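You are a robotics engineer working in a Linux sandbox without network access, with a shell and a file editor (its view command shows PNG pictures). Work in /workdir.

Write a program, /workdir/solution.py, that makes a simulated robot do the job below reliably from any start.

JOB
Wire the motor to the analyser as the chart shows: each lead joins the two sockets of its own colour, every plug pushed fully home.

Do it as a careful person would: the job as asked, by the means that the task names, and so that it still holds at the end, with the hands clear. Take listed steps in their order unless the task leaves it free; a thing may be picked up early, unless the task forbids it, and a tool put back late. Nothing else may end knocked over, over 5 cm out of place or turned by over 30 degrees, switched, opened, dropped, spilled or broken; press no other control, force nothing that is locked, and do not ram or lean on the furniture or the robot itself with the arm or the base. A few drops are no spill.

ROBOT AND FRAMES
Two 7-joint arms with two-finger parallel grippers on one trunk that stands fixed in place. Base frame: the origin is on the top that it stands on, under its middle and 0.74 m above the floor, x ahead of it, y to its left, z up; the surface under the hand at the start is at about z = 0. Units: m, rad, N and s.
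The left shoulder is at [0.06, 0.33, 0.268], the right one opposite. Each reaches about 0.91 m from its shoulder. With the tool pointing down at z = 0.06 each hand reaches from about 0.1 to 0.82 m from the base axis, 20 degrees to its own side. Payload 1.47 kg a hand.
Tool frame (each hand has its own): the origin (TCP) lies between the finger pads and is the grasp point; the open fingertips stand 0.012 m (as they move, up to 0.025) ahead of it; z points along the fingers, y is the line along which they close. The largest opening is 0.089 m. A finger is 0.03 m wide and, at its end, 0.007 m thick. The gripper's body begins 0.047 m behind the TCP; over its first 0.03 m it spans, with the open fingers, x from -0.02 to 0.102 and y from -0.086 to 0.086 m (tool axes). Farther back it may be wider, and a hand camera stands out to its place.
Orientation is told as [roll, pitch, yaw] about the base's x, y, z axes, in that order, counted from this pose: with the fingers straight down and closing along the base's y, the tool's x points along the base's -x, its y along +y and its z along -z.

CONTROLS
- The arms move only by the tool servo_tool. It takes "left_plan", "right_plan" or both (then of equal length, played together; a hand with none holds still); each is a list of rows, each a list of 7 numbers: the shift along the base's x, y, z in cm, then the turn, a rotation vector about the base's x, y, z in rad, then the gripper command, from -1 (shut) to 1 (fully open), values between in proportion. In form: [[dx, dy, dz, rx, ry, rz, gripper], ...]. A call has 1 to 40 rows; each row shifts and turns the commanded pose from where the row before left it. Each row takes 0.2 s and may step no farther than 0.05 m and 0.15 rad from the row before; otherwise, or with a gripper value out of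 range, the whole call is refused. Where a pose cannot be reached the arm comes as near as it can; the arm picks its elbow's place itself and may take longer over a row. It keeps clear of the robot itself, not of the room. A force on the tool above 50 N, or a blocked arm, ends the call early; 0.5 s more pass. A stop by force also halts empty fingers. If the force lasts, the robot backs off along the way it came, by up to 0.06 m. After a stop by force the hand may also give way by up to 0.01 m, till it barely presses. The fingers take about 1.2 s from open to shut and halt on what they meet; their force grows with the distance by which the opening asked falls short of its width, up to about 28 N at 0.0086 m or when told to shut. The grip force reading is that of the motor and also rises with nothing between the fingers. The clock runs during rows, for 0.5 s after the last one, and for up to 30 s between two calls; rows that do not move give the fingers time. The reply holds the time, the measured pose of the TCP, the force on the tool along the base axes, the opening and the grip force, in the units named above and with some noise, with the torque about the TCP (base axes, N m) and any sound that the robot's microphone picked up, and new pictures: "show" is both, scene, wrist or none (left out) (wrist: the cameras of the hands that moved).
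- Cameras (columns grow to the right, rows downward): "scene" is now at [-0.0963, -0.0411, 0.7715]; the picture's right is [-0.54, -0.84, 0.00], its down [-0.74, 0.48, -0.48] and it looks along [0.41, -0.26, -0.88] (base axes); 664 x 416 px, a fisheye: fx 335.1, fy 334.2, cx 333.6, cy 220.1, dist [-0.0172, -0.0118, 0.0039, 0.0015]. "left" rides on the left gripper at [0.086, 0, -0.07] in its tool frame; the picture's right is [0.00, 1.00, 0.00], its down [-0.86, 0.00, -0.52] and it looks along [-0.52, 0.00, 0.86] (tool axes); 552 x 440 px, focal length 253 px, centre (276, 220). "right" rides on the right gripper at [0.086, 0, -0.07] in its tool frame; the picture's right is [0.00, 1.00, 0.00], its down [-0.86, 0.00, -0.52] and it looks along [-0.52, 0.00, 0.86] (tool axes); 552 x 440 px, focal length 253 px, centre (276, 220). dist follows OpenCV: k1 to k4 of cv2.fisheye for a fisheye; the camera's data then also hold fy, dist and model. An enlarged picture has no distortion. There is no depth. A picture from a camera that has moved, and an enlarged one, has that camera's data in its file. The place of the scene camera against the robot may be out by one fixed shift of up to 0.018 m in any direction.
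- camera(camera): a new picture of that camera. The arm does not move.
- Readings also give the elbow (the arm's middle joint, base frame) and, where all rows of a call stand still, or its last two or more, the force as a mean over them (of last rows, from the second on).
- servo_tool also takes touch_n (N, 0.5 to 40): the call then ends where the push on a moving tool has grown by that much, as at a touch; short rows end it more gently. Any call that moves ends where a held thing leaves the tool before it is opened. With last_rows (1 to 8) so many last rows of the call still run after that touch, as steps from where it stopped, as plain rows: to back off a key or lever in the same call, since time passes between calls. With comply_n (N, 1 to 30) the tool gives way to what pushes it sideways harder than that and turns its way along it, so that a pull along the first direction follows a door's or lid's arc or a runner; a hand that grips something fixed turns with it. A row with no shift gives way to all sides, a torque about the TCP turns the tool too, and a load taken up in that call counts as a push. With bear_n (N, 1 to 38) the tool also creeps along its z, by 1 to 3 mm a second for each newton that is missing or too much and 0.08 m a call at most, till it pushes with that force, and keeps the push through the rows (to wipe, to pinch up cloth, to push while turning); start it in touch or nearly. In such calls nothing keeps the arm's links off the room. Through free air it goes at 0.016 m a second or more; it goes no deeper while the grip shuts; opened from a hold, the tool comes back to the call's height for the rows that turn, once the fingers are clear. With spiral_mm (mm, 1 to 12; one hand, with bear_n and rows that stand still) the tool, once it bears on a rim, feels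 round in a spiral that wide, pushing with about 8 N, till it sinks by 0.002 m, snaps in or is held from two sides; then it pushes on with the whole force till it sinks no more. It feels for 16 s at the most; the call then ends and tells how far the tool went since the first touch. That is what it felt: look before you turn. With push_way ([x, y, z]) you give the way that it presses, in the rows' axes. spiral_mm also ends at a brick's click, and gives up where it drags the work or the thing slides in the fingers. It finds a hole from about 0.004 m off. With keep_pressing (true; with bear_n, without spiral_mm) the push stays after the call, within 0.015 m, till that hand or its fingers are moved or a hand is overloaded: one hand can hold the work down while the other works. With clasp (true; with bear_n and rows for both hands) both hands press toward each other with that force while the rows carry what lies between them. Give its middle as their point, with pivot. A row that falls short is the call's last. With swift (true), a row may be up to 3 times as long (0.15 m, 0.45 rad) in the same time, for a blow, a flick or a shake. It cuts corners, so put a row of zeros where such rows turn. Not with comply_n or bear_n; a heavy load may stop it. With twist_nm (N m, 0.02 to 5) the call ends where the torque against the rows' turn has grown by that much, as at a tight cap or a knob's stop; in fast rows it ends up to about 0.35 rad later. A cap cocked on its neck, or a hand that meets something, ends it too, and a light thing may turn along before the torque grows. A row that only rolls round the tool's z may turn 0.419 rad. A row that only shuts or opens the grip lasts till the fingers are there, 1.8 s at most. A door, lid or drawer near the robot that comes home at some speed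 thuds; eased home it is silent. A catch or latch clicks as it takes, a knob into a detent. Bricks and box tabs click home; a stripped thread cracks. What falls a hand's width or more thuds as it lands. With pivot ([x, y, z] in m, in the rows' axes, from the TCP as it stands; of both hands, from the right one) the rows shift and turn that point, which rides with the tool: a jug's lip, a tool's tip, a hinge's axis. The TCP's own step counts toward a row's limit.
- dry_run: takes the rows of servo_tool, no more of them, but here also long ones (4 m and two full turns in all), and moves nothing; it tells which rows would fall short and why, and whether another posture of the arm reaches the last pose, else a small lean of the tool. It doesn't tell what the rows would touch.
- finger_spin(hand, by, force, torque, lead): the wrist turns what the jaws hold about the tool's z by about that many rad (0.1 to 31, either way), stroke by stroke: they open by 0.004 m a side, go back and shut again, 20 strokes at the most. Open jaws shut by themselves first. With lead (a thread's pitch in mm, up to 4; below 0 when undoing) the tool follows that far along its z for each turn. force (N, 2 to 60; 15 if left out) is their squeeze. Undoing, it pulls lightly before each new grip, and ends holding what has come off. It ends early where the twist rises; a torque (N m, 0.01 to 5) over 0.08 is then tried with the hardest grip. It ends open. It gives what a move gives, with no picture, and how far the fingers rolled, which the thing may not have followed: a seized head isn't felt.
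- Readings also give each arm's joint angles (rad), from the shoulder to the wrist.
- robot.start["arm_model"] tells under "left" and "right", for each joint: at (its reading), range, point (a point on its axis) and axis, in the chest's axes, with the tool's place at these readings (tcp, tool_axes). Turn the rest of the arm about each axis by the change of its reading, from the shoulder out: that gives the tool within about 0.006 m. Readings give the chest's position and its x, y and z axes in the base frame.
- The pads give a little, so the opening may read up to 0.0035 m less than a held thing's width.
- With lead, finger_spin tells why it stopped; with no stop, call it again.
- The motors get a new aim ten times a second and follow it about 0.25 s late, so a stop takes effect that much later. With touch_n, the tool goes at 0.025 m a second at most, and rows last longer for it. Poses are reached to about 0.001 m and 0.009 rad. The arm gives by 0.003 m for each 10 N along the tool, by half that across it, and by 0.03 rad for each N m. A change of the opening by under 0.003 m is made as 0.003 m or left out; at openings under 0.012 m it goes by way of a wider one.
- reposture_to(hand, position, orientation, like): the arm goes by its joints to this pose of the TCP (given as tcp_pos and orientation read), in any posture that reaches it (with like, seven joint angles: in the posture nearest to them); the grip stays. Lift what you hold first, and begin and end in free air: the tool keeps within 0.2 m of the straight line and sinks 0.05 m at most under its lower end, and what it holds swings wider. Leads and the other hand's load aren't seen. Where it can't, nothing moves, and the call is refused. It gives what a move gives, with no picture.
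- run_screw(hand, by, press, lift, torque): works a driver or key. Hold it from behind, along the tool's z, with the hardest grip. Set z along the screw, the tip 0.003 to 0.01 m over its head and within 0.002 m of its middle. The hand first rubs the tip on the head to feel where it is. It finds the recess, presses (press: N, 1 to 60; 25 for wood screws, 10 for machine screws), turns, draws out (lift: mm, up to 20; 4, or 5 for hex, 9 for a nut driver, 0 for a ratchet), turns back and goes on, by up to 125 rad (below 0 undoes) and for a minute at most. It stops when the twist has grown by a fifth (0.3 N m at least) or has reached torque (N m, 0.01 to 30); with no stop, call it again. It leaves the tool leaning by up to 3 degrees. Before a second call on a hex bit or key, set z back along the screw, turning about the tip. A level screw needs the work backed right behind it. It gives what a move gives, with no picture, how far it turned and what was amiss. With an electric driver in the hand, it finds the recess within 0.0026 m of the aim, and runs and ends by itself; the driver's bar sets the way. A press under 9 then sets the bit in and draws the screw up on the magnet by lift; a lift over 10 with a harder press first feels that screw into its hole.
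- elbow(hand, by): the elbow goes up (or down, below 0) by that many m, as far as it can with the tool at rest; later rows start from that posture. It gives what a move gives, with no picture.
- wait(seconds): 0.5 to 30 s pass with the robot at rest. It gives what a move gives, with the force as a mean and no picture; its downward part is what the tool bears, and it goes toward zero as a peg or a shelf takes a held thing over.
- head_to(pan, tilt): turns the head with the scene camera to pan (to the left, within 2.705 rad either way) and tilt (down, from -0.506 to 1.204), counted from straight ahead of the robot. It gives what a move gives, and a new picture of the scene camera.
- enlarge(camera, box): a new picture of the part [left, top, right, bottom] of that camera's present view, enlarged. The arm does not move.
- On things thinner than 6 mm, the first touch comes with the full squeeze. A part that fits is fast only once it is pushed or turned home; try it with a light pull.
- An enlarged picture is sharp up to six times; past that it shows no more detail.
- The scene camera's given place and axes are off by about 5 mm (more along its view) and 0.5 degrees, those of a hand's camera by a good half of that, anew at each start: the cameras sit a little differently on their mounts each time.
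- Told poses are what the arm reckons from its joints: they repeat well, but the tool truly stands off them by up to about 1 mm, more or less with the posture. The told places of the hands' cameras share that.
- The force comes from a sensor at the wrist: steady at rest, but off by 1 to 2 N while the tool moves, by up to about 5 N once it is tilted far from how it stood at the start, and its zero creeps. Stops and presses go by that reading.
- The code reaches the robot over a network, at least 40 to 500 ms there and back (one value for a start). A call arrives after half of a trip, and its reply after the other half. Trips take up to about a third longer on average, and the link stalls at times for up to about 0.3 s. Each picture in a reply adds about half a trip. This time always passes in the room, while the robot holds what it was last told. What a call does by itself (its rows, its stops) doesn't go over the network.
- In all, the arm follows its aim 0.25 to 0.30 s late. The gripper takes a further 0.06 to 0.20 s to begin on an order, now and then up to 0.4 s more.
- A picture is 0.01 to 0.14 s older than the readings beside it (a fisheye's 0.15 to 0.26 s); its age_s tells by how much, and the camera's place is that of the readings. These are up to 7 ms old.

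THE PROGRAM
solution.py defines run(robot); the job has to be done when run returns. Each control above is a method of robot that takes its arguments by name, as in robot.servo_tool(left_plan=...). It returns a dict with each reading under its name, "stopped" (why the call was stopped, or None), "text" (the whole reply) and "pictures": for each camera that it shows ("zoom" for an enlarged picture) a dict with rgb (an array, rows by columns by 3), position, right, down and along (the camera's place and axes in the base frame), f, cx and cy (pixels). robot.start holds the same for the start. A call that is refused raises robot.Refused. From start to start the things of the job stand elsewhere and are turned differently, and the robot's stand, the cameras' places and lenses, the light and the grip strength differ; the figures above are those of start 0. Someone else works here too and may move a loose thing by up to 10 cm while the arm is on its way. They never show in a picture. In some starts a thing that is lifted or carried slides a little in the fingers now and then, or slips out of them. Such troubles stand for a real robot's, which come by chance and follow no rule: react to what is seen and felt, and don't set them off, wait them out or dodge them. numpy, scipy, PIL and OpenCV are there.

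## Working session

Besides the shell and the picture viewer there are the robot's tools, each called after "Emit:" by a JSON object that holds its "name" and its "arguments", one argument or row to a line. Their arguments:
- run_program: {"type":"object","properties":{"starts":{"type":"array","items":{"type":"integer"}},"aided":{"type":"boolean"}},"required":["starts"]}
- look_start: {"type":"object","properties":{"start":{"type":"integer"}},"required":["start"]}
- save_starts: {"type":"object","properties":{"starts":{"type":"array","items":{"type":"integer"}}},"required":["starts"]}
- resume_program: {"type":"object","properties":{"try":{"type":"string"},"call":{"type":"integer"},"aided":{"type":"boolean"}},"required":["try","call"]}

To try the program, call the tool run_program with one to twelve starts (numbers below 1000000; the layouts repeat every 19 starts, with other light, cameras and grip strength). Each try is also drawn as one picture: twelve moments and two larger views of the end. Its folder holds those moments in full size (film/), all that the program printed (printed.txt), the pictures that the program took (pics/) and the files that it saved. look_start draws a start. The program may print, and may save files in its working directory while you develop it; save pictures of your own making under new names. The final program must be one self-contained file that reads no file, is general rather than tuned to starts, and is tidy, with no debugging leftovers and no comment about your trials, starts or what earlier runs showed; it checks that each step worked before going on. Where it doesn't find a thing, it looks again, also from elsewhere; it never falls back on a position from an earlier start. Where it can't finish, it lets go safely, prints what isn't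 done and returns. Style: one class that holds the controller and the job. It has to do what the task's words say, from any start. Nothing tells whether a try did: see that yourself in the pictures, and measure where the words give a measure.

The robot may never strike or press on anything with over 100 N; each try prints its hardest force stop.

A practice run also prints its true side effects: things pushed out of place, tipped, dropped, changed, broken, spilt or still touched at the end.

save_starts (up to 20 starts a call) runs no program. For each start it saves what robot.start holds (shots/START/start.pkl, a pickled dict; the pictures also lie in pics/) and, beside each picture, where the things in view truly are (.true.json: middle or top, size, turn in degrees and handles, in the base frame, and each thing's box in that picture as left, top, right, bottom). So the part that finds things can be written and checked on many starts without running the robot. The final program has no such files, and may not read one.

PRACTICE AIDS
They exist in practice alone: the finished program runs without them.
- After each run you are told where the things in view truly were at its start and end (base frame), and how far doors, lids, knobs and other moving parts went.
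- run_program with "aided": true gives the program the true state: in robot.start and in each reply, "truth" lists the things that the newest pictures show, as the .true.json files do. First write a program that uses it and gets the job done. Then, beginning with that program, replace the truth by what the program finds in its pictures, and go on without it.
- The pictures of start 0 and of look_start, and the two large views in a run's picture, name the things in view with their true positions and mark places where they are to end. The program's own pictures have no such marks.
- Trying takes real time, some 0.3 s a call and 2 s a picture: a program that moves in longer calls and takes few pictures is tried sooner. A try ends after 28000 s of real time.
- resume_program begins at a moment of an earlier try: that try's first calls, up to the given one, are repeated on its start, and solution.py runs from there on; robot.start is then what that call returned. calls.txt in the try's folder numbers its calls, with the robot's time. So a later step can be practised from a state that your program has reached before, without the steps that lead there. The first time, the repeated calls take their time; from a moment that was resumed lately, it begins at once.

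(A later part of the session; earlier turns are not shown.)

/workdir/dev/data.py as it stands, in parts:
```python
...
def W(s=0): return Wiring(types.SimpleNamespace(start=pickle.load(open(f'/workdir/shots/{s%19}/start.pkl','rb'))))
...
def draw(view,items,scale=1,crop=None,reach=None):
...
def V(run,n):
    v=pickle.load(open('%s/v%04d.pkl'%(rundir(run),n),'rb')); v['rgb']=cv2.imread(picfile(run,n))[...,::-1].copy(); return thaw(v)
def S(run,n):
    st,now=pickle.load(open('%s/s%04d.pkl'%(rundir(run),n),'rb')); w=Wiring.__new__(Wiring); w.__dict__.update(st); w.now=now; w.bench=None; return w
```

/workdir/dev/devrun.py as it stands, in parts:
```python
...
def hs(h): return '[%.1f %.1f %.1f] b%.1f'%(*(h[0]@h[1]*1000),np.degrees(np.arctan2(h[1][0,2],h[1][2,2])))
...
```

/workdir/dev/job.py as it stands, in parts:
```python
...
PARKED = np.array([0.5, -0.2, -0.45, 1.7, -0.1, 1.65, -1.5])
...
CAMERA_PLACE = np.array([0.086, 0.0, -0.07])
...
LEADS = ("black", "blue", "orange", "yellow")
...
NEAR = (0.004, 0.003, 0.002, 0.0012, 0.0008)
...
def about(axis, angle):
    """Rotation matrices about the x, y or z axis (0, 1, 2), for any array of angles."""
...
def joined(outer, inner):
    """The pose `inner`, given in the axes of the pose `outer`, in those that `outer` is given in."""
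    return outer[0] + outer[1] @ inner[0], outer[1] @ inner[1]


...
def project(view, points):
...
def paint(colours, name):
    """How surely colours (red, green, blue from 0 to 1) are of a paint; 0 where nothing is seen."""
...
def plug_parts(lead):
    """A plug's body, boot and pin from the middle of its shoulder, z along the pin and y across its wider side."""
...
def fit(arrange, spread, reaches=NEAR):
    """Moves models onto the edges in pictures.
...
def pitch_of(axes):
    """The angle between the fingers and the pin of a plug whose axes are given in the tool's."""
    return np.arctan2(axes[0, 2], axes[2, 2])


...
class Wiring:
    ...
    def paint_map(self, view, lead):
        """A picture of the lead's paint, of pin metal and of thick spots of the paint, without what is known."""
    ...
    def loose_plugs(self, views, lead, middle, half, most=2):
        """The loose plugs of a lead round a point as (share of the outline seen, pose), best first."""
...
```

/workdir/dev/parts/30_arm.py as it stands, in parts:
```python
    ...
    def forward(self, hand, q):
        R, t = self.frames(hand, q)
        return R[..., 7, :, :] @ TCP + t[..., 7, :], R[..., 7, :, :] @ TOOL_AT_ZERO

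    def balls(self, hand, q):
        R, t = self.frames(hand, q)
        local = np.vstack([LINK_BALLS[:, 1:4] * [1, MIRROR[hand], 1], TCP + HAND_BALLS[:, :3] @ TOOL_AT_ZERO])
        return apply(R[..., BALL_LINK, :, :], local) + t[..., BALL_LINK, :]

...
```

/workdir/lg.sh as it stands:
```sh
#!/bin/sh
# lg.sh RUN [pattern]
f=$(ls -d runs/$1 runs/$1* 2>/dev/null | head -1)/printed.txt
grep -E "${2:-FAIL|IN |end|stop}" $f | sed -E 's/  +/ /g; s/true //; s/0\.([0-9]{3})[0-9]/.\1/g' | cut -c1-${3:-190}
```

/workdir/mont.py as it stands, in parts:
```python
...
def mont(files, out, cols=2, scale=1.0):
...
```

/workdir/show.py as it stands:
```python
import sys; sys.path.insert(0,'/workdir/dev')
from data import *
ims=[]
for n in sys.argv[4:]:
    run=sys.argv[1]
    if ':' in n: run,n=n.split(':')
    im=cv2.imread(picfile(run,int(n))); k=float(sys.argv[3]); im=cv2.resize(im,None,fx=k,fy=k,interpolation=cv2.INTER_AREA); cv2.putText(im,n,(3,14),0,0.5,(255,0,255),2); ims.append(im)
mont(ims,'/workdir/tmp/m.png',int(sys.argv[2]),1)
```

```bash
cd /workdir; ls runs/022_start13 | head -20; ./lg.sh 022_start13 . 220 | head -90; cat tmp/t5.py; cat mont.py
```

```text
calls.txt
film
film.png
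pics
printed.txt
s0018.pkl
s0106.pkl
s0112.pkl
s0158.pkl
s0167.pkl
s0176.pkl
s0243.pkl
s0250.pkl
s0255.pkl
s0307.pkl
solution.py
v0000.pkl
v0004.pkl
v0006.pkl
v0008.pkl
#9 t17 cal left [ .002 -.001 -.000 .003 .000 .000] [ .390 -.041 0. ]
#14 t26 cal right [ .003 -0. -.008 .000 -.003 -.000] [ .391 -.039 0. ]
#18 t28 == black
#21 t28 stock {'black': 2, 'blue': 2, 'orange': 2, 'yellow': 2} 0.7s
#21 t28 plan ('black', 'analyser') [.156 -.293 .005] h-142 t14.1 r2 | err [-3.1 1.5 2.8] yaw210 tilt0 ('right', 35, 11, None) 0.1s
#23 t35 spot [.158 -.293 .006] h-150 t-1.4 r1 [0.82 0.79] | err [0.1 0.3 0.3] yaw210 tilt0
#23 t35 plan ('black', 'analyser') [.158 -.293 .006] h-150 t-1.4 r1 | err [0.1 0.3 0.3] yaw210 tilt0 ('right', 35, 12, None) 0.0s
#25 t36 spot [.158 -.293 .006] h-150 t-0.1 r-0 [0.82 0.77] | err [-0.2 0.5 -0. ] yaw210 tilt0
#28 t40 track [.157 -.293 .006] h-150 t-1.7 r-1 [0.78] | err [-0.4 1.1 0.3] yaw210 tilt0
#30 t44 track [.157 -.292 .006] h-150 t-1.5 r0 [0.77] | err [-0.4 1.3 0.2] yaw210 tilt0
#31 t46 gripped w.016 [-21.6 0.0 29.1] b34.9 [ .183 -.278 .027]
#33 t62 carried w.017 [ 0.1 -0.3 -0.2]
#35 t65 look [-21.8 0.9 28.6] b34.4 err [ 0.9 -0.2 1.5] yaw8 tilt88 rig [-3.2 -0.7 -0.6] tip [ 3. -1.1 16.6] [0.41 0.4 0.67 0.75]
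#37 t72 touch 4 [ .367 -.073 .082] [ 0.3 -0.4 0.8]
#40 t76 look [-21.9 1.1 31.5] b33.9 err [ 0.5 -0.7 -0.9] yaw7 tilt89 rig [-2.9 -1. -0.4] tip [2.5 0.8 2. ] [0.43 0.47 0.71 0.64]
#42 t78 look [-22.0 0.8 31.2] b34.0 err [-0. -0.4 -1.6] yaw7 tilt89 rig [-3.6 -0.3 -0.4] tip [-3.5 -0.7 1.3] [0.43 0.45 0.69 0.83]
#44 t80 look [-22.0 1.0 31.0] b34.1 err [ 0. -0.6 -1.5] yaw7 tilt89 rig [-2.9 -0.8 -0.5] tip [-2.8 0.3 1.5] [0.41 0.47 0.71 0.83]
#45 t83 touch 7 [ 0.375 -.073 .082] [ 0.3 -0.6 0.6]
#50 t90 press 10 False z0 82.6 0.0:-0,-1,3 0.0:-1,-1,6 -0.1:-1,-2,8 -0.1:-1,-2,13 0.1:0,0,1
#53 t92 look [-22.1 0.8 31.0] b34.4 err [ 0.6 -0.4 -1. ] yaw7 tilt89 rig [-2.9 -0.9 -0.3] tip [-1.2 0.5 1.8] [0.42 0.48 0.73 0.84]
#55 t95 look [-22.2 1.2 31.2] b34.7 err [-0.1 -0.4 -1.2] yaw7 tilt89 rig [-3.2 -1.3 -0.6] tip [-0.6 -0.1 1.9] [0.41 0.49 0.73 0.81]
#57 t97 look [-22.3 0.9 30.9] b34.7 err [ 0.2 -0.2 -1. ] yaw7 tilt88 rig [-3.5 -0.7 -0.3] tip [-1.3 -0.6 1.8] [0.4 0.44 0.73 0.85]
#58 t100 touch 7 [ .376 -.073 .082] [ 0.3 -0.5 0.4]
#63 t106 press 10 False z0 82.6 0.0:-0,-1,3 -0.1:-1,-1,6 0.0:-0,-2,8 -0.1:-0,-3,14 0.0:-0,0,0
#66 t109 look [-22.3 1.5 31.0] b34.5 err [-0.1 -1.4 -1.1] yaw7 tilt88 rig [-3.2 -1.2 -0.3] tip [-4.7 0.2 1.7] [0.46 0.64 0.72 0.84]
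#68 t111 look [-22.4 1.2 31.0] b34.7 err [ 0.1 -1.1 -1.2] yaw7 tilt88 rig [-2.7 -1. -0.3] tip [-5.1 0.2 1.6] [0.49 0.63 0.72 0.83]
#70 t113 look [-22.5 1.3 31.1] b34.7 err [-0.4 -0.8 -1.2] yaw7 tilt88 rig [-3. -0.9 -0.2] tip [-3.4 -0.7 1.5] [0.42 0.48 0.73 0.86]
#71 t116 touch 7 [ .374 -.074 .082] [ 0.3 -0.4 0.4]
#75 t121 press 10 False z0 82.6 0.0:1,-1,3 0.0:0,-1,6 -0.1:-1,-3,11 0.1:-0,-0,1
#78 t124 look [-22.6 0.8 30.8] b34.9 err [-0.6 -0.9 -1.9] yaw7 tilt88 rig [-3.2 -1. -0.4] tip [-0.1 0.8 2. ] [0.46 0.52 0.74 0.83]
#80 t127 look [-22.7 0.7 31.0] b35.0 err [-0. -0.9 -1. ] yaw7 tilt88 rig [-3.3 -0.7 -0.5] tip [ 0.4 -0.6 2. ] [0.47 0.55 0.74 0.85]
#82 t129 look [-22.8 0.9 31.1] b34.5 err [-0.2 -0.8 -1.8] yaw7 tilt88 rig [-3.1 -0.9 -0.4] tip [-0.2 0.1 1.1] [0.45 0.47 0.72 0.67]
#83 t131 touch 7 [ .378 -.073 .082] [ 0.1 -0.6 0.8]
#88 t138 press 10 False z0 82.4 0.0:-0,-1,3 -0.1:-0,-1,6 -0.2:-1,-2,8 -0.2:-0,-1,13 0.0:-0,0,1
#91 t141 look [-22.9 1.4 31.0] b35.0 err [ 0. -1.1 -1.3] yaw7 tilt89 rig [-2.7 -1.2 -0.4] tip [-5.9 -0.5 1.6] [0.42 0.55 0.71 0.83]
#93 t143 look [-23.0 1.2 30.5] b35.4 err [ 0.1 -0.9 -1.8] yaw7 tilt88 rig [-2.8 -1.9 -0.2] tip [-5.9 1.6 1.9] [0.42 0.5 0.75 0.84]
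#95 t145 look [-23.0 0.8 30.3] b35.8 err [-0.6 -0.5 -1. ] yaw7 tilt88 rig [-3.2 -0.8 -0.2] tip [-5.3 -1.2 1.7] [0.46 0.59 0.74 0.86]
#96 t148 touch 7 [ .373 -.074 .082] [ 0.3 -0.5 0.4]
#100 t153 press 10 False z0 82.3 0.0:-1,-1,3 -0.1:-1,0,5 -0.1:0,-1,10 0.1:-0,0,0
#100 t153 FAIL the black plug does not find its socket ['wire:1289', 'enter:1194']
the black plug does not find its socket
#106 t179 == black
#110 t181 stock {'black': 2, 'blue': 2, 'orange': 2, 'yellow': 2} 0.7s
#110 t181 plan ('black', 'analyser') [.154 -.292 .005] h-164 t8.0 r-1 | err [-0.2 -0.6 -2.4] yaw202 tilt21 None 0.1s
#110 t181 FAIL the black plug cannot be reached ['wire:1268']
the black plug cannot be reached
#112 t184 == blue
#115 t184 stock {'black': 2, 'blue': 2, 'orange': 2, 'yellow': 2} 0.7s
#115 t184 plan ('blue', 'analyser') [.144 -.190 .008] h-161 t-5.3 r0 | err [-1. 1.1 1.6] yaw203 tilt0 ('right', 35, 8, None) 0.0s
#117 t188 spot [.146 -.192 .006] h-158 t2.3 r-3 [0.73 0.54] | err [ 0.9 -0.2 1. ] yaw203 tilt0
#120 t192 track [.146 -.191 .006] h-157 t0.6 r-1 [0.82] | err [0.8 0.6 0.7] yaw203 tilt0
#122 t195 track [.146 -.190 .006] h-157 t0.4 r0 [0.73] | err [0.2 1. 0.6] yaw203 tilt0
#123 t197 gripped w.012 [-21.0 0.0 30.0] b35.7 [ .173 -.180 .027]
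#125 t210 carried w.012 [-0.1 -1. -1.1]
#127 t214 look [-21.1 0.5 29.3] b35.6 err [ 0.7 -0. 0.4] yaw8 tilt89 rig [-2.7 -0.9 -1. ] tip [ 2.7 0.3 17.4] [0.37 0.56 0.69 0.39]
#129 t220 touch 4 [ .371 -.106 .087] [ 0. -0.3 1. ]
#132 t224 look [-21.1 0.6 29.5] b35.3 err [ 0.7 -0.7 0.4] yaw8 tilt89 rig [-2.6 -0.9 -0.7] tip [ 2.7 -0.6 4.1] [0.38 0.5 0.75 0.46]
#134 t226 look [-21.1 0.6 29.7] b35.2 err [ 1.2 -0.7 0.1] yaw8 tilt89 rig [-3. -0.9 -1. ] tip [2.4 0.4 4.1] [0.39 0.5 0.76 0.46]
#136 t229 look [-21.1 0.6 29.5] b35.0 err [ 0.2 -0.2 0.6] yaw8 tilt89 rig [-2.8 -0.8 -0.5] tip [2.4 0. 4.1] [0.38 0.52 0.75 0.45]
#137 t234 touch 7 [ .383 -.105 .079] [ 0.3 -0.1 0. ]
#143 t241 press 10 False z0 79.9 0.0:-1,-0,3 0.0:-2,-1,6 -0.2:-1,-1,7 -0.7:-1,-1,10 -1.1:-2,-0,11 -1.0:1,-0,3
#144 t241 entered | err [ 0.6 0.4 -5. ] yaw8 tilt89
 #153 ['heard: snap']
#154 t255 press 30 True z0 83.1 0.0:-1,-0,3 0.0:-2,-1,6 0.0:-3,-1,8 -0.4:-4,-0,12 -0.4:-2,-0,12 -4.2:-1,0,8 -4.1:1,2,-0
#156 t257 IN ('blue', 'analyser') | err [ 0.6 0.4 -1. ] yaw8 tilt89
#158 t260 == blue
#162 t261 stock {'black': 2, 'blue': 1, 'orange': 2, 'yellow': 2} 0.9s
#162 t261 plan ('blue', 'motor') [.163 -.231 .005] h-142 t20.1 r-0 | err [-1.1 1.9 1.2] yaw224 tilt11 ('right', 35, 11, None) 0.1s
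#164 t267 spot [.164 -.232 .006] h-146 t13.1 r2 [0.88 0.5 ] | err [0.7 0.7 0.4] yaw224 tilt11
#165 t269 FAIL the arm's way is not free ['wire:1281', 'glide:624']
the arm's way is not free
#167 t270 == blue
#171 t272 stock {'black': 2, 'blue': 1, 'orange': 2, 'yellow': 2} 0.8s
#171 t272 plan ('blue', 'motor') [.163 -.231 .005] h-143 t19.4 r-0 | err [-1.1 1.9 1.1] yaw224 tilt11 ('right', 35, 11, None) 0.1s
#173 t276 spot [.165 -.232 .006] h-146 t13.0 r2 [0.86 0.5 ] | err [1.1 1. 0.4] yaw224 tilt11
#174 t277 FAIL the arm's way is not free ['wire:1281', 'glide:624']
the arm's way is not free
#176 t279 == orange
#180 t281 stock {'black': 2, 'blue': 1, 'orange': 2, 'yellow': 2} 0.7s
#180 t281 plan ('orange', 'motor') [.223 .127 .005] h-174 t18.2 r-2 | err [-1.8 1.6 3. ] yaw189 tilt0 ('left', 35, 9, None) 0.1s
#182 t287 spot [.223 .124 .007] h-171 t-3.1 r-3 [0.86 0.83] | err [-1.4 -1. 1.3] yaw189 tilt0
#182 t287 plan ('orange', 'motor') [.223 .124 .007] h-171 t-3.1 r-3 | err [-1.4 -1. 1.3] yaw189 tilt0 ('left', 90, 10, '[.190 .140 .006] h-135 t-0.0 r-0') 0.4s
#186 t294 spot [.224 .125 .008] h-171 t-4.0 r-3 [0.88 0.85] | err [-0.4 -0.4 1.5] yaw189 tilt0
#189 t299 track [.224 .125 .006] h-171 t0.3 r0 [0.92] | err [-1.1 -0.1 0.6] yaw189 tilt0
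#191 t302 track [.223 .125 .006] h-171 t0.5 r0 [0.9] | err [-1.5 -0.4 0.6] yaw189 tilt0
#193 t304 track [.223 .125 .006] h-171 t0.6 r0 [0.86] | err [-1.4 -0.3 0.6] yaw189 tilt0
#194 t305 gripped w.012 [-20.0 0.0 12.6] b89.9 [0.236 .126 .026]
#196 t313 carried w.012 [0.7 0.2 0.6]
#197 t315 touch 4 [.199 .148 .037] [0.6 0.2 0.7]
#200 t319 track [.188 .141 .006] h-141 t1.0 r-1 [0.92] | err [-2.2 -0.5 0.7] yaw219 tilt0
import sys; sys.path.insert(0,'dev')
from data import *
def setup(s):
    w=W(s); T=truth(s)
    rig=[t for t in T if t['name']=='motor test rig'][0]; ch=[t for t in T if t['name']=='wiring chart'][0]
    w.rig=(np.array(rig['centre'])*[1,1,0],about(2,np.radians(rig['yaw']+90)))
    A=about(2,np.radians(ch['yaw']+90)); foot=np.array(ch['centre'])*[1,1,0]-A[:,0]*0.0965
    w.room=w.room[:3]+[box((-1,0.53,-1),(2,2,2)),box((0.7,-2,-1),(2,2,2)),box((0,-0.21,0),(0.1,0.21,0.283),foot,A@about(1,0.36))]
    w.now=dict(w.now); 
    for h in HANDS: w.now[h+'_joint angles']=PARKED
    for b in ROUND_SOCKETS:
        w.sockets.update({(l,b):y for l,y in zip(PHASES,ROUND_SOCKETS[b])}); w.sockets['black',b]=FLAT_SOCKETS[b]
    for t in T:
        if 'plug' in t['name']:
            lead=t['name'].split()[0].replace('sensor','black'); a=np.radians(t['yaw']+90); d=np.array([np.cos(a),np.sin(a),0])
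            w.loose.setdefault(lead,[]).append((np.r_[t['centre'][:2],0.0065]+d*(0.0125 if lead=='black' else 0.01),plug_axes(d)))
    return w
if __name__=='__main__':
  for s in range(19):
    w=setup(s); out=[]; t=time.time()
    for lead in LEADS:
        P=sorted(w.loose.get(lead,[]),key=lambda p:abs(p[0][1]-w.rig[0][1])); o=''
        if not P: out.append(lead+' ?'); continue
        side=1 if P[0][0][1]>w.rig[0][1] else -1
        for plug,b in zip(P,('motor','analyser')[::side]):
            G=w.seats((lead,b)); r=w.plan(lead,plug,G,side,SLANTS)
            o+=' %s%2.0f/%d:%2.0f'%(r.hand[0],np.degrees(r.slant),[g is r.goal for g in G].index(True),r.room*1000) if r else ' --------'
            w.plugged.append((lead,b))
        del w.loose[lead]
        out.append(lead[:3]+o)
    print(s,w.rig[0][:2].round(2),' | '.join(out),'%.0fs'%(time.time()-t))
import sys, cv2, numpy as np, glob, os
def mont(files, out, cols=2, scale=1.0):
    ims=[]
    for f in files:
        im=cv2.imread(f) if isinstance(f,str) else f
        if scale!=1: im=cv2.resize(im,None,fx=scale,fy=scale,interpolation=cv2.INTER_AREA if scale<1 else cv2.INTER_CUBIC)
        if isinstance(f,str): cv2.putText(im,os.path.basename(f)[:-4],(3,14),0,0.5,(255,0,255),1)
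        ims.append(im)
    h=max(i.shape[0] for i in ims); w=max(i.shape[1] for i in ims)
    rows=(len(ims)+cols-1)//cols
    M=np.zeros((rows*h,cols*w,3),np.uint8)
    for k,i in enumerate(ims): M[k//cols*h:k//cols*h+i.shape[0],k%cols*w:k%cols*w+i.shape[1]]=i
    cv2.imwrite(out,M)
if __name__=='__main__':
    # mont.py run cols scale n1 n2 ...
    run=glob.glob(f'runs/{sys.argv[1]}*')[0]
    fs=[]
    for n in sys.argv[4:]:
        if '-' in n:
            a,b=n.split('-')
            for k in range(int(a),int(b)+1): fs+=sorted(glob.glob(f'{run}/pics/{k:03d}_*.png'))
        else: fs+=sorted(glob.glob(f'{run}/pics/{int(n):03d}_*.png'))
    mont(fs,'tmp/m.png',int(sys.argv[2]),float(sys.argv[3]))
```

View /workdir/start0/pics/000_scene.png

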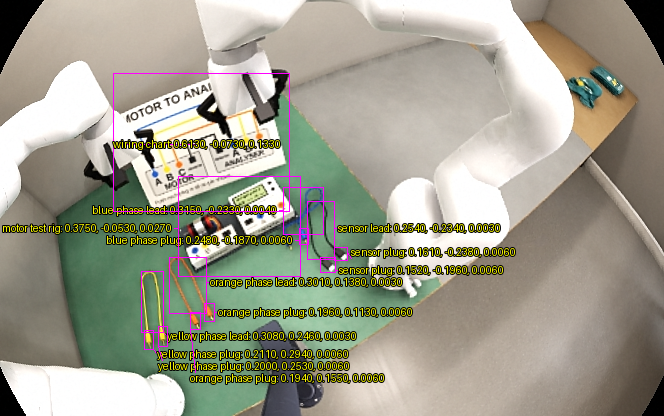

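```bash
cd /workdir; python3 show.py 022_start13 2 1.0 35 40 42 132; python3 -c "
import cv2; print(cv2.imread('/workdir/tmp/m.png').shape)"
```

```text
(880, 1104, 3)
```

View /workdir/tmp/m.png

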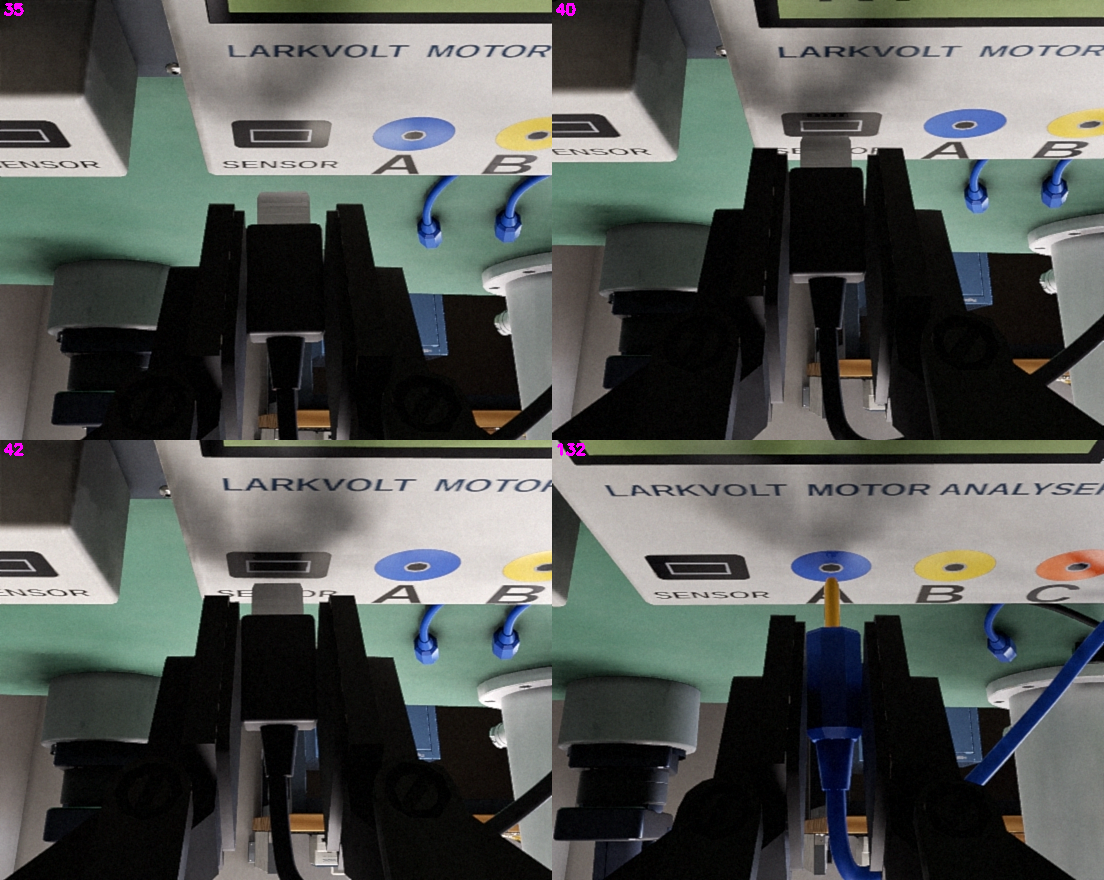

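```bash
cd /workdir; cat > tmp/t20.py <<'EOF'
import sys; sys.path.insert(0,'dev')
from data import *
from devrun import hs
run='022_start13'
def lih(lead,held0,view,which,reaches,spread):
    parts,tool=plug_parts(lead),(view['tcp'],view['mount'])
    pivot=held0[0]-0.018*held0[1][:,2]; free=about(1,pitch_of(held0[1]))
    def held(x):
        turn=about(1,x[3]); return pivot+free@x[:3]+turn@(held0[0]-pivot),turn@held0[1]
    x,sh=fit(lambda x:[(view,some,joined(tool,held(x))) for some in which(parts)],spread,reaches)
    return held(x),sh
R=about(1,np.radians(34.9)); H0=(R@np.array([-21.6,0,29.1])/1000,R)
ims=[]
for name,which in (('all+body',lambda p:(p,p[:1])),('body',lambda p:(p[:1],)),('all',lambda p:(p,))):
    h=H0; print(name)
    for n in (35,40,42,44,53,55,66,78,91,95):
        v=V(run,n); h,sh=lih('black',h,v,which,NEAR,[0.0005,0.0015,0.003,0.03])
        P=joined((v['tcp'],v['mount']),h); tip=P[0]+0.009*P[1][:,2]
        whole=dict(v,f=1000,cx=0,cy=0)
        T=[t for t in v['truth'] if t['name']=='sensor plug']; c=P[0]-0.0125*P[1][:,2]; t=min(T,key=lambda t:np.linalg.norm(c-t['centre']))
        print(n,hs(h),np.round(sh,2),'tip px',project(whole,tip).round(1),'err',((c-t['centre'])*1000).round(1))
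        if name=='all+body' and n in(35,40,42): ims.append(draw(v,[(plug_parts('black'),P),(plug_parts('black')[:1],P)],2,500,0.001))
mont(ims,'tmp/m.png',3,1)
EOF
python3 tmp/t20.py
```

```text
all+body
35 [-22.0 1.1 28.7] b34.4 [0.4  0.44] tip px [ 7.  67.9] err [ 0.6 -0.4  1.4]
40 [-22.2 1.2 31.7] b33.6 [0.45 0.44] tip px [ 7.7 54.4] err [ 0.1 -0.8 -1. ]
42 [-22.3 0.9 31.8] b32.7 [0.47 0.47] tip px [ 8.2 56.7] err [-0.8 -0.6 -1.6]
44 [-22.4 1.0 32.1] b31.8 [0.46 0.45] tip px [ 7.6 57.4] err [-1.1 -0.8 -1.7]
53 [-22.6 0.9 32.3] b31.9 [0.44 0.45] tip px [ 7.6 57.1] err [-0.7 -0.6 -1.3]
55 [-22.7 1.2 32.9] b31.3 [0.45 0.47] tip px [ 7.4 58.1] err [-1.8 -0.7 -1.5]
66 [-22.9 1.6 32.7] b31.4 [0.45 0.47] tip px [ 7.6 58. ] err [-1.7 -1.6 -1.5]
78 [-23.1 0.9 32.5] b31.6 [0.47 0.49] tip px [ 7.4 58.3] err [-2.2 -1.1 -2.3]
91 [-23.3 1.5 32.9] b31.2 [0.45 0.49] tip px [ 7.6 59. ] err [-1.6 -1.4 -1.6]
95 [-23.5 0.9 32.6] b31.0 [0.47 0.5 ] tip px [ 7.6 59.7] err [-2.6 -0.8 -1.4]
body
35 [-21.7 1.4 28.3] b34.8 [0.43] tip px [ 9.1 67.5] err [ 1.1 -0.7  1.6]
40 [-21.8 1.4 28.7] b34.8 [0.44] tip px [ 9.3 67.5] err [ 0.9 -1.   1.6]
42 [-21.9 1.0 28.5] b34.8 [0.46] tip px [ 9.5 68. ] err [ 0.3 -0.6  0.9]
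44 [-22.0 1.3 28.3] b34.7 [0.45] tip px [ 9.4 68. ] err [ 0.3 -0.9  1. ]
53 [-22.0 1.1 28.5] b34.7 [0.46] tip px [ 9.2 68.1] err [ 0.8 -0.7  1.5]
55 [-22.1 1.4 28.8] b34.6 [0.46] tip px [ 9.1 68. ] err [-0.  -0.7  1.3]
66 [-22.1 1.9 28.5] b34.6 [0.47] tip px [ 9.5 68.1] err [ 0.2 -1.7  1.3]
78 [-22.2 1.1 28.5] b34.5 [0.48] tip px [ 9.1 68.3] err [-0.2 -1.1  0.5]
91 [-22.3 1.7 28.7] b34.5 [0.48] tip px [ 9.3 68.6] err [ 0.5 -1.4  1.2]
95 [-22.3 1.1 28.4] b34.4 [0.48] tip px [ 9.3 68.6] err [-0.3 -0.7  1.4]
all
35 [-21.8 1.0 29.4] b34.2 [0.38] tip px [ 6.2 63.5] err [ 0.8 -0.3  0.8]
40 [-21.8 1.2 31.6] b33.6 [0.44] tip px [ 7.4 54.3] err [ 0.5 -0.7 -0.9]
42 [-21.9 0.9 31.4] b33.5 [0.41] tip px [ 8.2 54.8] err [-0.1 -0.5 -1.6]
44 [-22.0 1.0 31.4] b33.3 [0.42] tip px [ 7.6 54.7] err [-0.2 -0.7 -1.5]
53 [-22.1 0.8 31.4] b33.5 [0.43] tip px [ 7.4 54.2] err [ 0.3 -0.4 -1.1]
55 [-22.2 1.2 31.6] b33.8 [0.4] tip px [ 7.3 53.8] err [-0.4 -0.5 -1.2]
66 [-22.3 1.6 31.4] b33.8 [0.46] tip px [ 7.5 54.1] err [-0.2 -1.4 -1.2]
78 [-22.4 0.8 31.3] b33.7 [0.46] tip px [ 7.3 54.5] err [-0.7 -0.9 -2. ]
91 [-22.5 1.4 31.3] b34.1 [0.41] tip px [ 7.2 54.3] err [ 0.2 -1.1 -1.2]
95 [-22.5 0.8 30.9] b34.5 [0.45] tip px [ 7.4 53.5] err [-0.6 -0.5 -1.1]
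```

View /workdir/tmp/m.png

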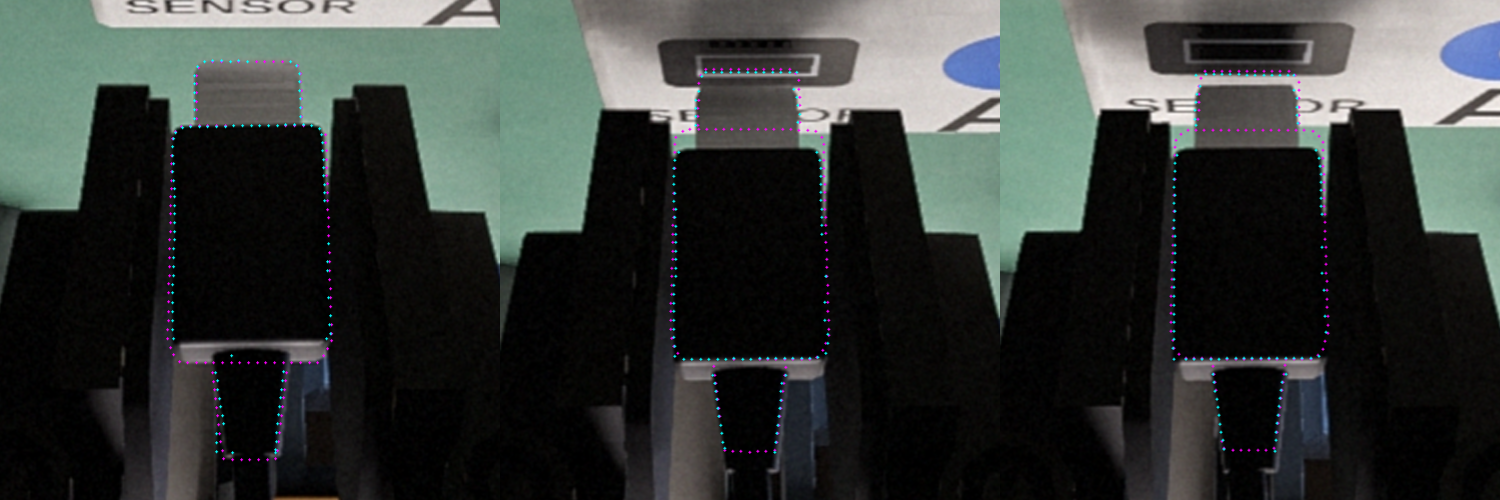

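```bash
cd /workdir; cat >> tmp/t20.py <<'EOF'
print('-----')
def front(p):
    f=[(np.maximum(p[0][0],(-1,-1,-0.014)),p[0][1]),p[2]]; return f,f[:1]
for dz in (-3,0,3):
  for n in (35,40,42,44,95):
    v=V(run,n); h,sh=lih('black',(R@np.array([-21.6,0,28.5+dz])/1000,R),v,front,NEAR,[0.0005,0.0015,0.003,0.03])
    P=joined((v['tcp'],v['mount']),h); tip=P[0]+0.009*P[1][:,2]
    print(dz,n,hs(h),np.round(sh,2),'tip px',project(dict(v,f=1000,cx=0,cy=0),tip).round(1))
EOF
python3 tmp/t20.py | sed -n '/-----/,$p'
```

```text
-----
-3 35 [-21.7 1.1 28.5] b34.5 [0.41 0.47] tip px [ 7. 68.]
-3 40 [-21.7 1.1 28.7] b34.7 [0.33 0.45] tip px [ 7.3 67.7]
-3 42 [-21.7 0.8 28.5] b34.6 [0.38 0.5 ] tip px [ 8.1 68.1]
-3 44 [-21.7 1.1 28.3] b34.7 [0.35 0.46] tip px [ 7.9 68. ]
-3 95 [-21.7 1.0 28.2] b34.4 [0.39 0.48] tip px [ 8.6 68.4]
0 35 [-21.7 1.1 28.5] b34.5 [0.41 0.47] tip px [ 7. 68.]
0 40 [-21.8 1.1 28.8] b34.7 [0.34 0.46] tip px [ 7.3 67.7]
0 42 [-21.8 0.8 28.5] b34.6 [0.38 0.5 ] tip px [ 8.2 68.1]
0 44 [-21.7 1.1 28.3] b34.7 [0.35 0.46] tip px [ 7.8 68. ]
0 95 [-21.7 1.0 28.2] b34.4 [0.39 0.48] tip px [ 8.6 68.4]
3 35 [-21.8 1.1 28.5] b34.4 [0.41 0.47] tip px [ 7. 68.]
3 40 [-21.8 1.1 28.8] b34.6 [0.34 0.46] tip px [ 7.2 67.7]
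3 42 [-21.8 0.8 28.5] b34.6 [0.38 0.5 ] tip px [ 8.2 68.1]
3 44 [-21.8 1.1 28.3] b34.6 [0.35 0.46] tip px [ 7.8 68. ]
3 95 [-21.7 1.0 28.2] b34.4 [0.39 0.48] tip px [ 8.6 68.4]
```

```bash
cd /workdir; head -30 runs/022_start1/calls.txt | cut -c1-80 | tail -16; python3 show.py 022_start1 3 1.0 19 20 022_start0:19 022_start0:20 022_start13:19 022_start13:20; python3 -c "
import cv2; print(cv2.imread('/workdir/tmp/m.png').shape)"
```

```text
15 27.0 s camera
16 27.2 s enlarge
17 27.5 s enlarge
18 29.2 s wait
19 29.4 s enlarge
20 29.6 s enlarge
21 29.9 s camera
22 35.0 s reposture_to
23 35.2 s enlarge
24 37.2 s servo_tool
25 39.2 s servo_tool
26 39.4 s enlarge
27 42.6 s servo_tool
28 42.7 s enlarge
29 44.6 s servo_tool
30 60.8 s servo_tool
(1328, 1992, 3)
```

View /workdir/tmp/m.png

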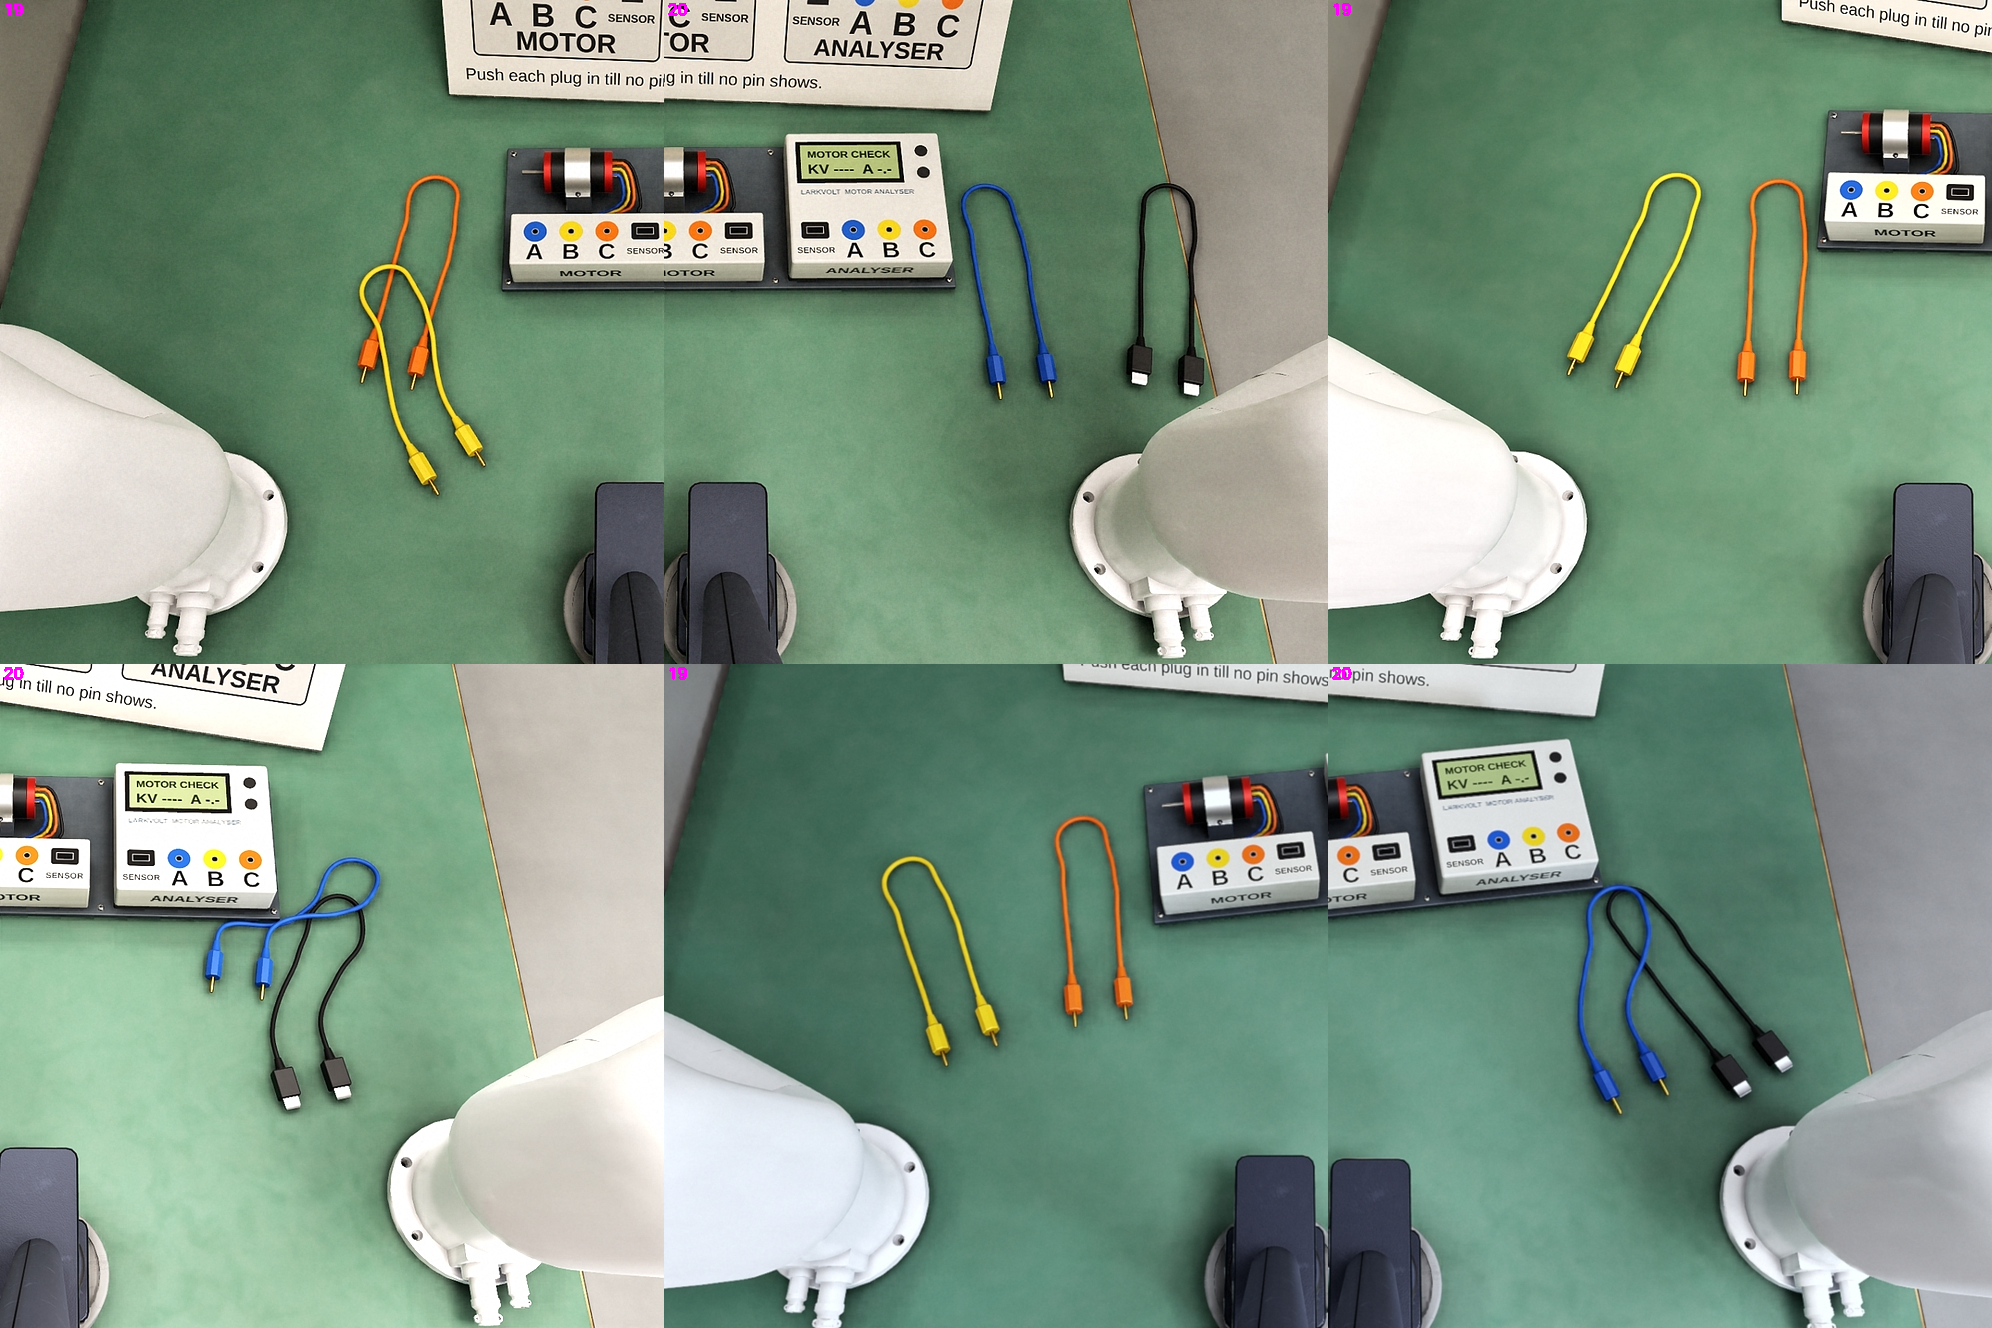

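```bash
cd /workdir; ./lg.sh 022_start0 "==|stock|plan|FAIL" 170 | head -14; cat > tmp/t21.py <<'EOF'
import sys; sys.path.insert(0,'dev')
from data import *
for run in ('022_start0','022_start1','022_start13'):
    w=S(run,18); views=[V(run,19),V(run,20)]
    for lead in LEADS:
        view=views[lead in('black','blue')]
        F=w.loose_plugs([view],lead,np.array([0.25,0,0]),(0.32,0.52),4)
        out=[]
        for th in (0.2,0.35,0.5):
            labels=cv2.connectedComponents(np.uint8(paint(view['image'],lead)>th))[1]
            out.append([int(labels[tuple(project(view,p-0.005*R[:,2]).astype(int)[::-1])]) for _,(p,R) in F[:2]])
        print(run,lead,[(round(s,2),p[0][:2].round(2).tolist()) for s,p in F],out)
EOF
python3 tmp/t21.py
```

```text
#18 t28 == black
#21 t28 stock {'black': 2, 'blue': 2, 'orange': 2, 'yellow': 2} 0.7s
#21 t28 plan ('black', 'analyser') [.440 -.059 .005] h-3 t15.1 r-3 | err [276.1 137.4 3.1] yaw192 tilt0 None 0.1s
#21 t28 FAIL the black plug cannot be reached ['wire:1268']
#23 t31 == black
#26 t31 stock {'black': 1, 'blue': 2, 'orange': 2, 'yellow': 2} 0.7s
#26 t31 plan ('black', 'analyser') [.440 -.061 .009] h-1 t-0.9 r87 | err [276.2 135.1 2.9] yaw192 tilt0 None 0.1s
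#26 t31 FAIL the black plug cannot be reached ['wire:1268']
#28 t34 == blue
#31 t34 stock {'black': 1, 'blue': 2, 'orange': 2, 'yellow': 2} 0.8s
#31 t34 plan ('blue', 'analyser') [.244 -.145 .006] h169 t0.4 r2 | err [-0.9 -1.3 0.7] yaw171 tilt0 ('left', 90, 10, '[.190 -.130 .006] h-113 t-0.0 r-0') 0.8s
#87 t141 == blue
#91 t143 stock {'black': 0, 'blue': 1, 'orange': 2, 'yellow': 2} 0.7s
#91 t143 plan ('blue', 'motor') [.252 -.141 .007] h-123 t26.0 r1 | err [-0.1 -1.7 -1.5] yaw232 tilt30 ('left', 90, 11, '[.160 -.130 .006] h-113 t-0.0 r-0') 1.1s
022_start0 black [(np.float64(0.41), [0.44, -0.06]), (np.float64(0.31), [0.3, -0.21])] [[50, 0], [49, 0], [61, 0]]
022_start0 blue [(np.float64(0.65), [0.24, -0.15]), (np.float64(0.62), [0.24, -0.19])] [[3, 3], [3, 3], [3, 3]]
022_start0 orange [(np.float64(0.83), [0.18, 0.11]), (np.float64(0.68), [0.18, 0.15])] [[14, 14], [5, 5], [6, 6]]
022_start0 yellow [(np.float64(0.78), [0.2, 0.29]), (np.float64(0.76), [0.19, 0.26])] [[2, 2], [2, 2], [2, 2]]
022_start1 black [(np.float64(0.86), [0.19, -0.34]), (np.float64(0.85), [0.18, -0.39])] [[147, 147], [156, 156], [139, 139]]
022_start1 blue [(np.float64(0.78), [0.18, -0.27]), (np.float64(0.76), [0.18, -0.23])] [[3, 3], [3, 3], [3, 3]]
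022_start1 orange [(np.float64(0.76), [0.19, 0.18]), (np.float64(0.74), [0.19, 0.22])] [[20, 21], [14, 15], [11, 12]]
022_start1 yellow [(np.float64(0.82), [0.1, 0.16]), (np.float64(0.82), [0.12, 0.12])] [[82, 82], [77, 77], [70, 70]]
022_start13 black [(np.float64(0.78), [0.18, -0.33]), (np.float64(0.75), [0.16, -0.29])] [[108, 148], [94, 127], [123, 162]]
022_start13 blue [(np.float64(0.56), [0.16, -0.23]), (np.float64(0.5), [0.14, -0.19])] [[3, 3], [3, 3], [3, 3]]
022_start13 orange [(np.float64(0.8), [0.22, 0.17]), (np.float64(0.74), [0.22, 0.13])] [[3, 3], [3, 3], [3, 3]]
022_start13 yellow [(np.float64(0.8), [0.2, 0.24]), (np.float64(0.8), [0.18, 0.27])] [[8, 8], [3, 3], [3, 3]]
```

```bash
cd /workdir; cat > tmp/t22.py <<'EOF'
import sys; sys.path.insert(0,'dev')
from data import *
ims=[]
for run,c in (('022_start0',(0.156,-0.217)),('022_start13',(0.17,-0.31))):
    w=S(run,18); v=V(run,20); u=project(v,np.array([*c,0.006])).astype(int)
    crop=lambda im:cv2.resize(im[u[1]-60:u[1]+60,u[0]-70:u[0]+70],None,fx=3,fy=3,interpolation=cv2.INTER_NEAREST)
    m=w.paint_map(v,'black')[1]
    ims+=[crop(v['rgb'][...,::-1]),crop(np.uint8(np.clip(m,0,1)*255)[...,::-1])]
    hsv=cv2.cvtColor(v['image'],cv2.COLOR_RGB2HSV)
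    for t in v['truth']:
        if t['name']=='sensor plug':
            a=project(v,np.array(t['centre'])).astype(int); print(run,hsv[a[1]-2:a[1]+3,a[0]-2:a[0]+3].mean((0,1)),v['image'][a[1],a[0]],'table',v['image'][a[1]+50,a[0]],hsv[a[1]+50,a[0]])
mont(ims,'tmp/m.png',4,1)
EOF
python3 tmp/t22.py
```

```text
022_start0 [20.8569  0.0961  0.3964] [0.3922 0.3686 0.3569] table [0.5608 0.7176 0.5843] [129.       0.2186   0.7176]
022_start0 [25.1326  0.1021  0.3624] [0.3647 0.3412 0.3255] table [0.4941 0.6588 0.5333] [134.2857   0.25     0.6588]
022_start13 [247.92     0.0948   0.1799] [0.1686 0.1647 0.1804] table [0.2431 0.3529 0.3059] [154.2857   0.3111   0.3529]
022_start13 [250.4      0.0969   0.1729] [0.1608 0.1529 0.1725] table [0.2471 0.3725 0.3255] [157.5      0.3368   0.3725]
```

View /workdir/tmp/m.png

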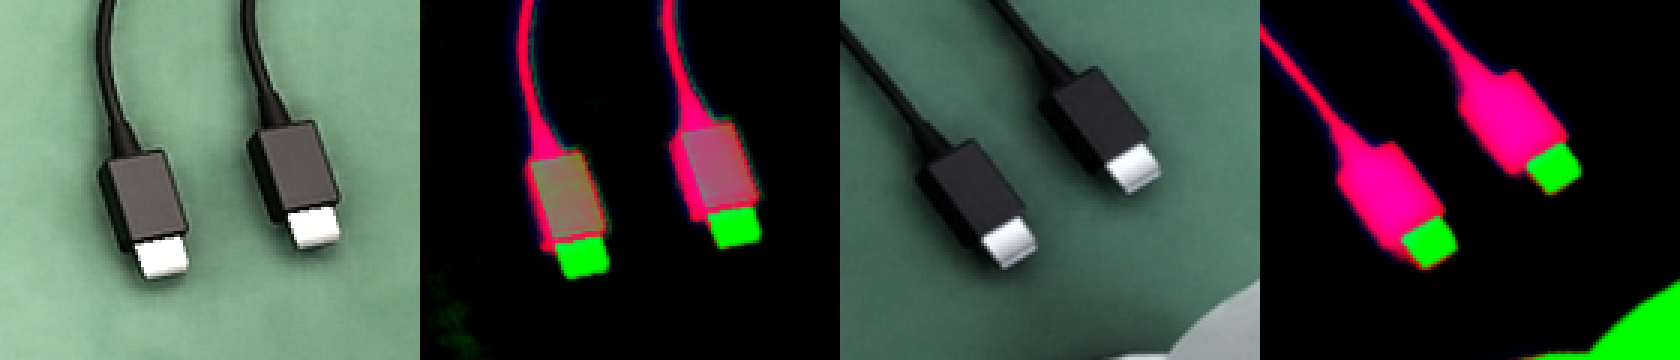

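```bash
cd /workdir; cat > tmp/t23.py <<'EOF'
import sys; sys.path.insert(0,'dev')
from data import *
w=W(0); print(w.limits['left'].T)
for q7 in np.arange(-3,3.1,0.75):
    p,R=w.forward('left',np.r_[PARKED[:6],q7]); c=p+R@CAMERA_PLACE; a=R@np.array([-0.52,0,0.86])
    print(round(q7,2),p.round(2),'z',R[:,2].round(2),'cam',c.round(2),'looks at',(c-a*c[2]/a[2]).round(2))
print(w.balls('left',PARKED)[[12,16,21,24]].round(2))
EOF
python3 tmp/t23.py; python3 show.py 022_start13 2 1.0 21 110
```

```text
[[-3.0543 -2.0246 -3.0543 -0.0524 -3.0543 -1.6581 -3.0543]
 [ 3.0543  2.0595  3.0543  3.1591  3.0543  3.1067  3.0543]]
-3.0 [0.47 0.34 0.41] z [-0.03  0.01 -1.  ] cam [0.38 0.34 0.48] looks at [0.66 0.37 0.  ]
-2.25 [0.47 0.34 0.41] z [-0.03  0.01 -1.  ] cam [0.41 0.28 0.48] looks at [0.59 0.5  0.  ]
-1.5 [0.47 0.34 0.41] z [-0.03  0.01 -1.  ] cam [0.47 0.26 0.48] looks at [0.45 0.56 0.  ]
-0.75 [0.47 0.34 0.41] z [-0.03  0.01 -1.  ] cam [0.53 0.28 0.48] looks at [0.31 0.5  0.  ]
0.0 [0.47 0.34 0.41] z [-0.03  0.01 -1.  ] cam [0.56 0.34 0.48] looks at [0.25 0.36 0.  ]
0.75 [0.47 0.34 0.41] z [-0.03  0.01 -1.  ] cam [0.54 0.4  0.48] looks at [0.3  0.22 0.  ]
1.5 [0.47 0.34 0.41] z [-0.03  0.01 -1.  ] cam [0.48 0.43 0.48] looks at [0.43 0.15 0.  ]
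2.25 [0.47 0.34 0.41] z [-0.03  0.01 -1.  ] cam [0.42 0.41 0.48] looks at [0.57 0.19 0.  ]
3.0 [0.47 0.34 0.41] z [-0.03  0.01 -1.  ] cam [0.39 0.36 0.48] looks at [0.65 0.31 0.  ]
[[0.06 0.36 0.56]
 [0.17 0.37 0.65]
 [0.4  0.34 0.66]
 [0.47 0.34 0.58]]
```

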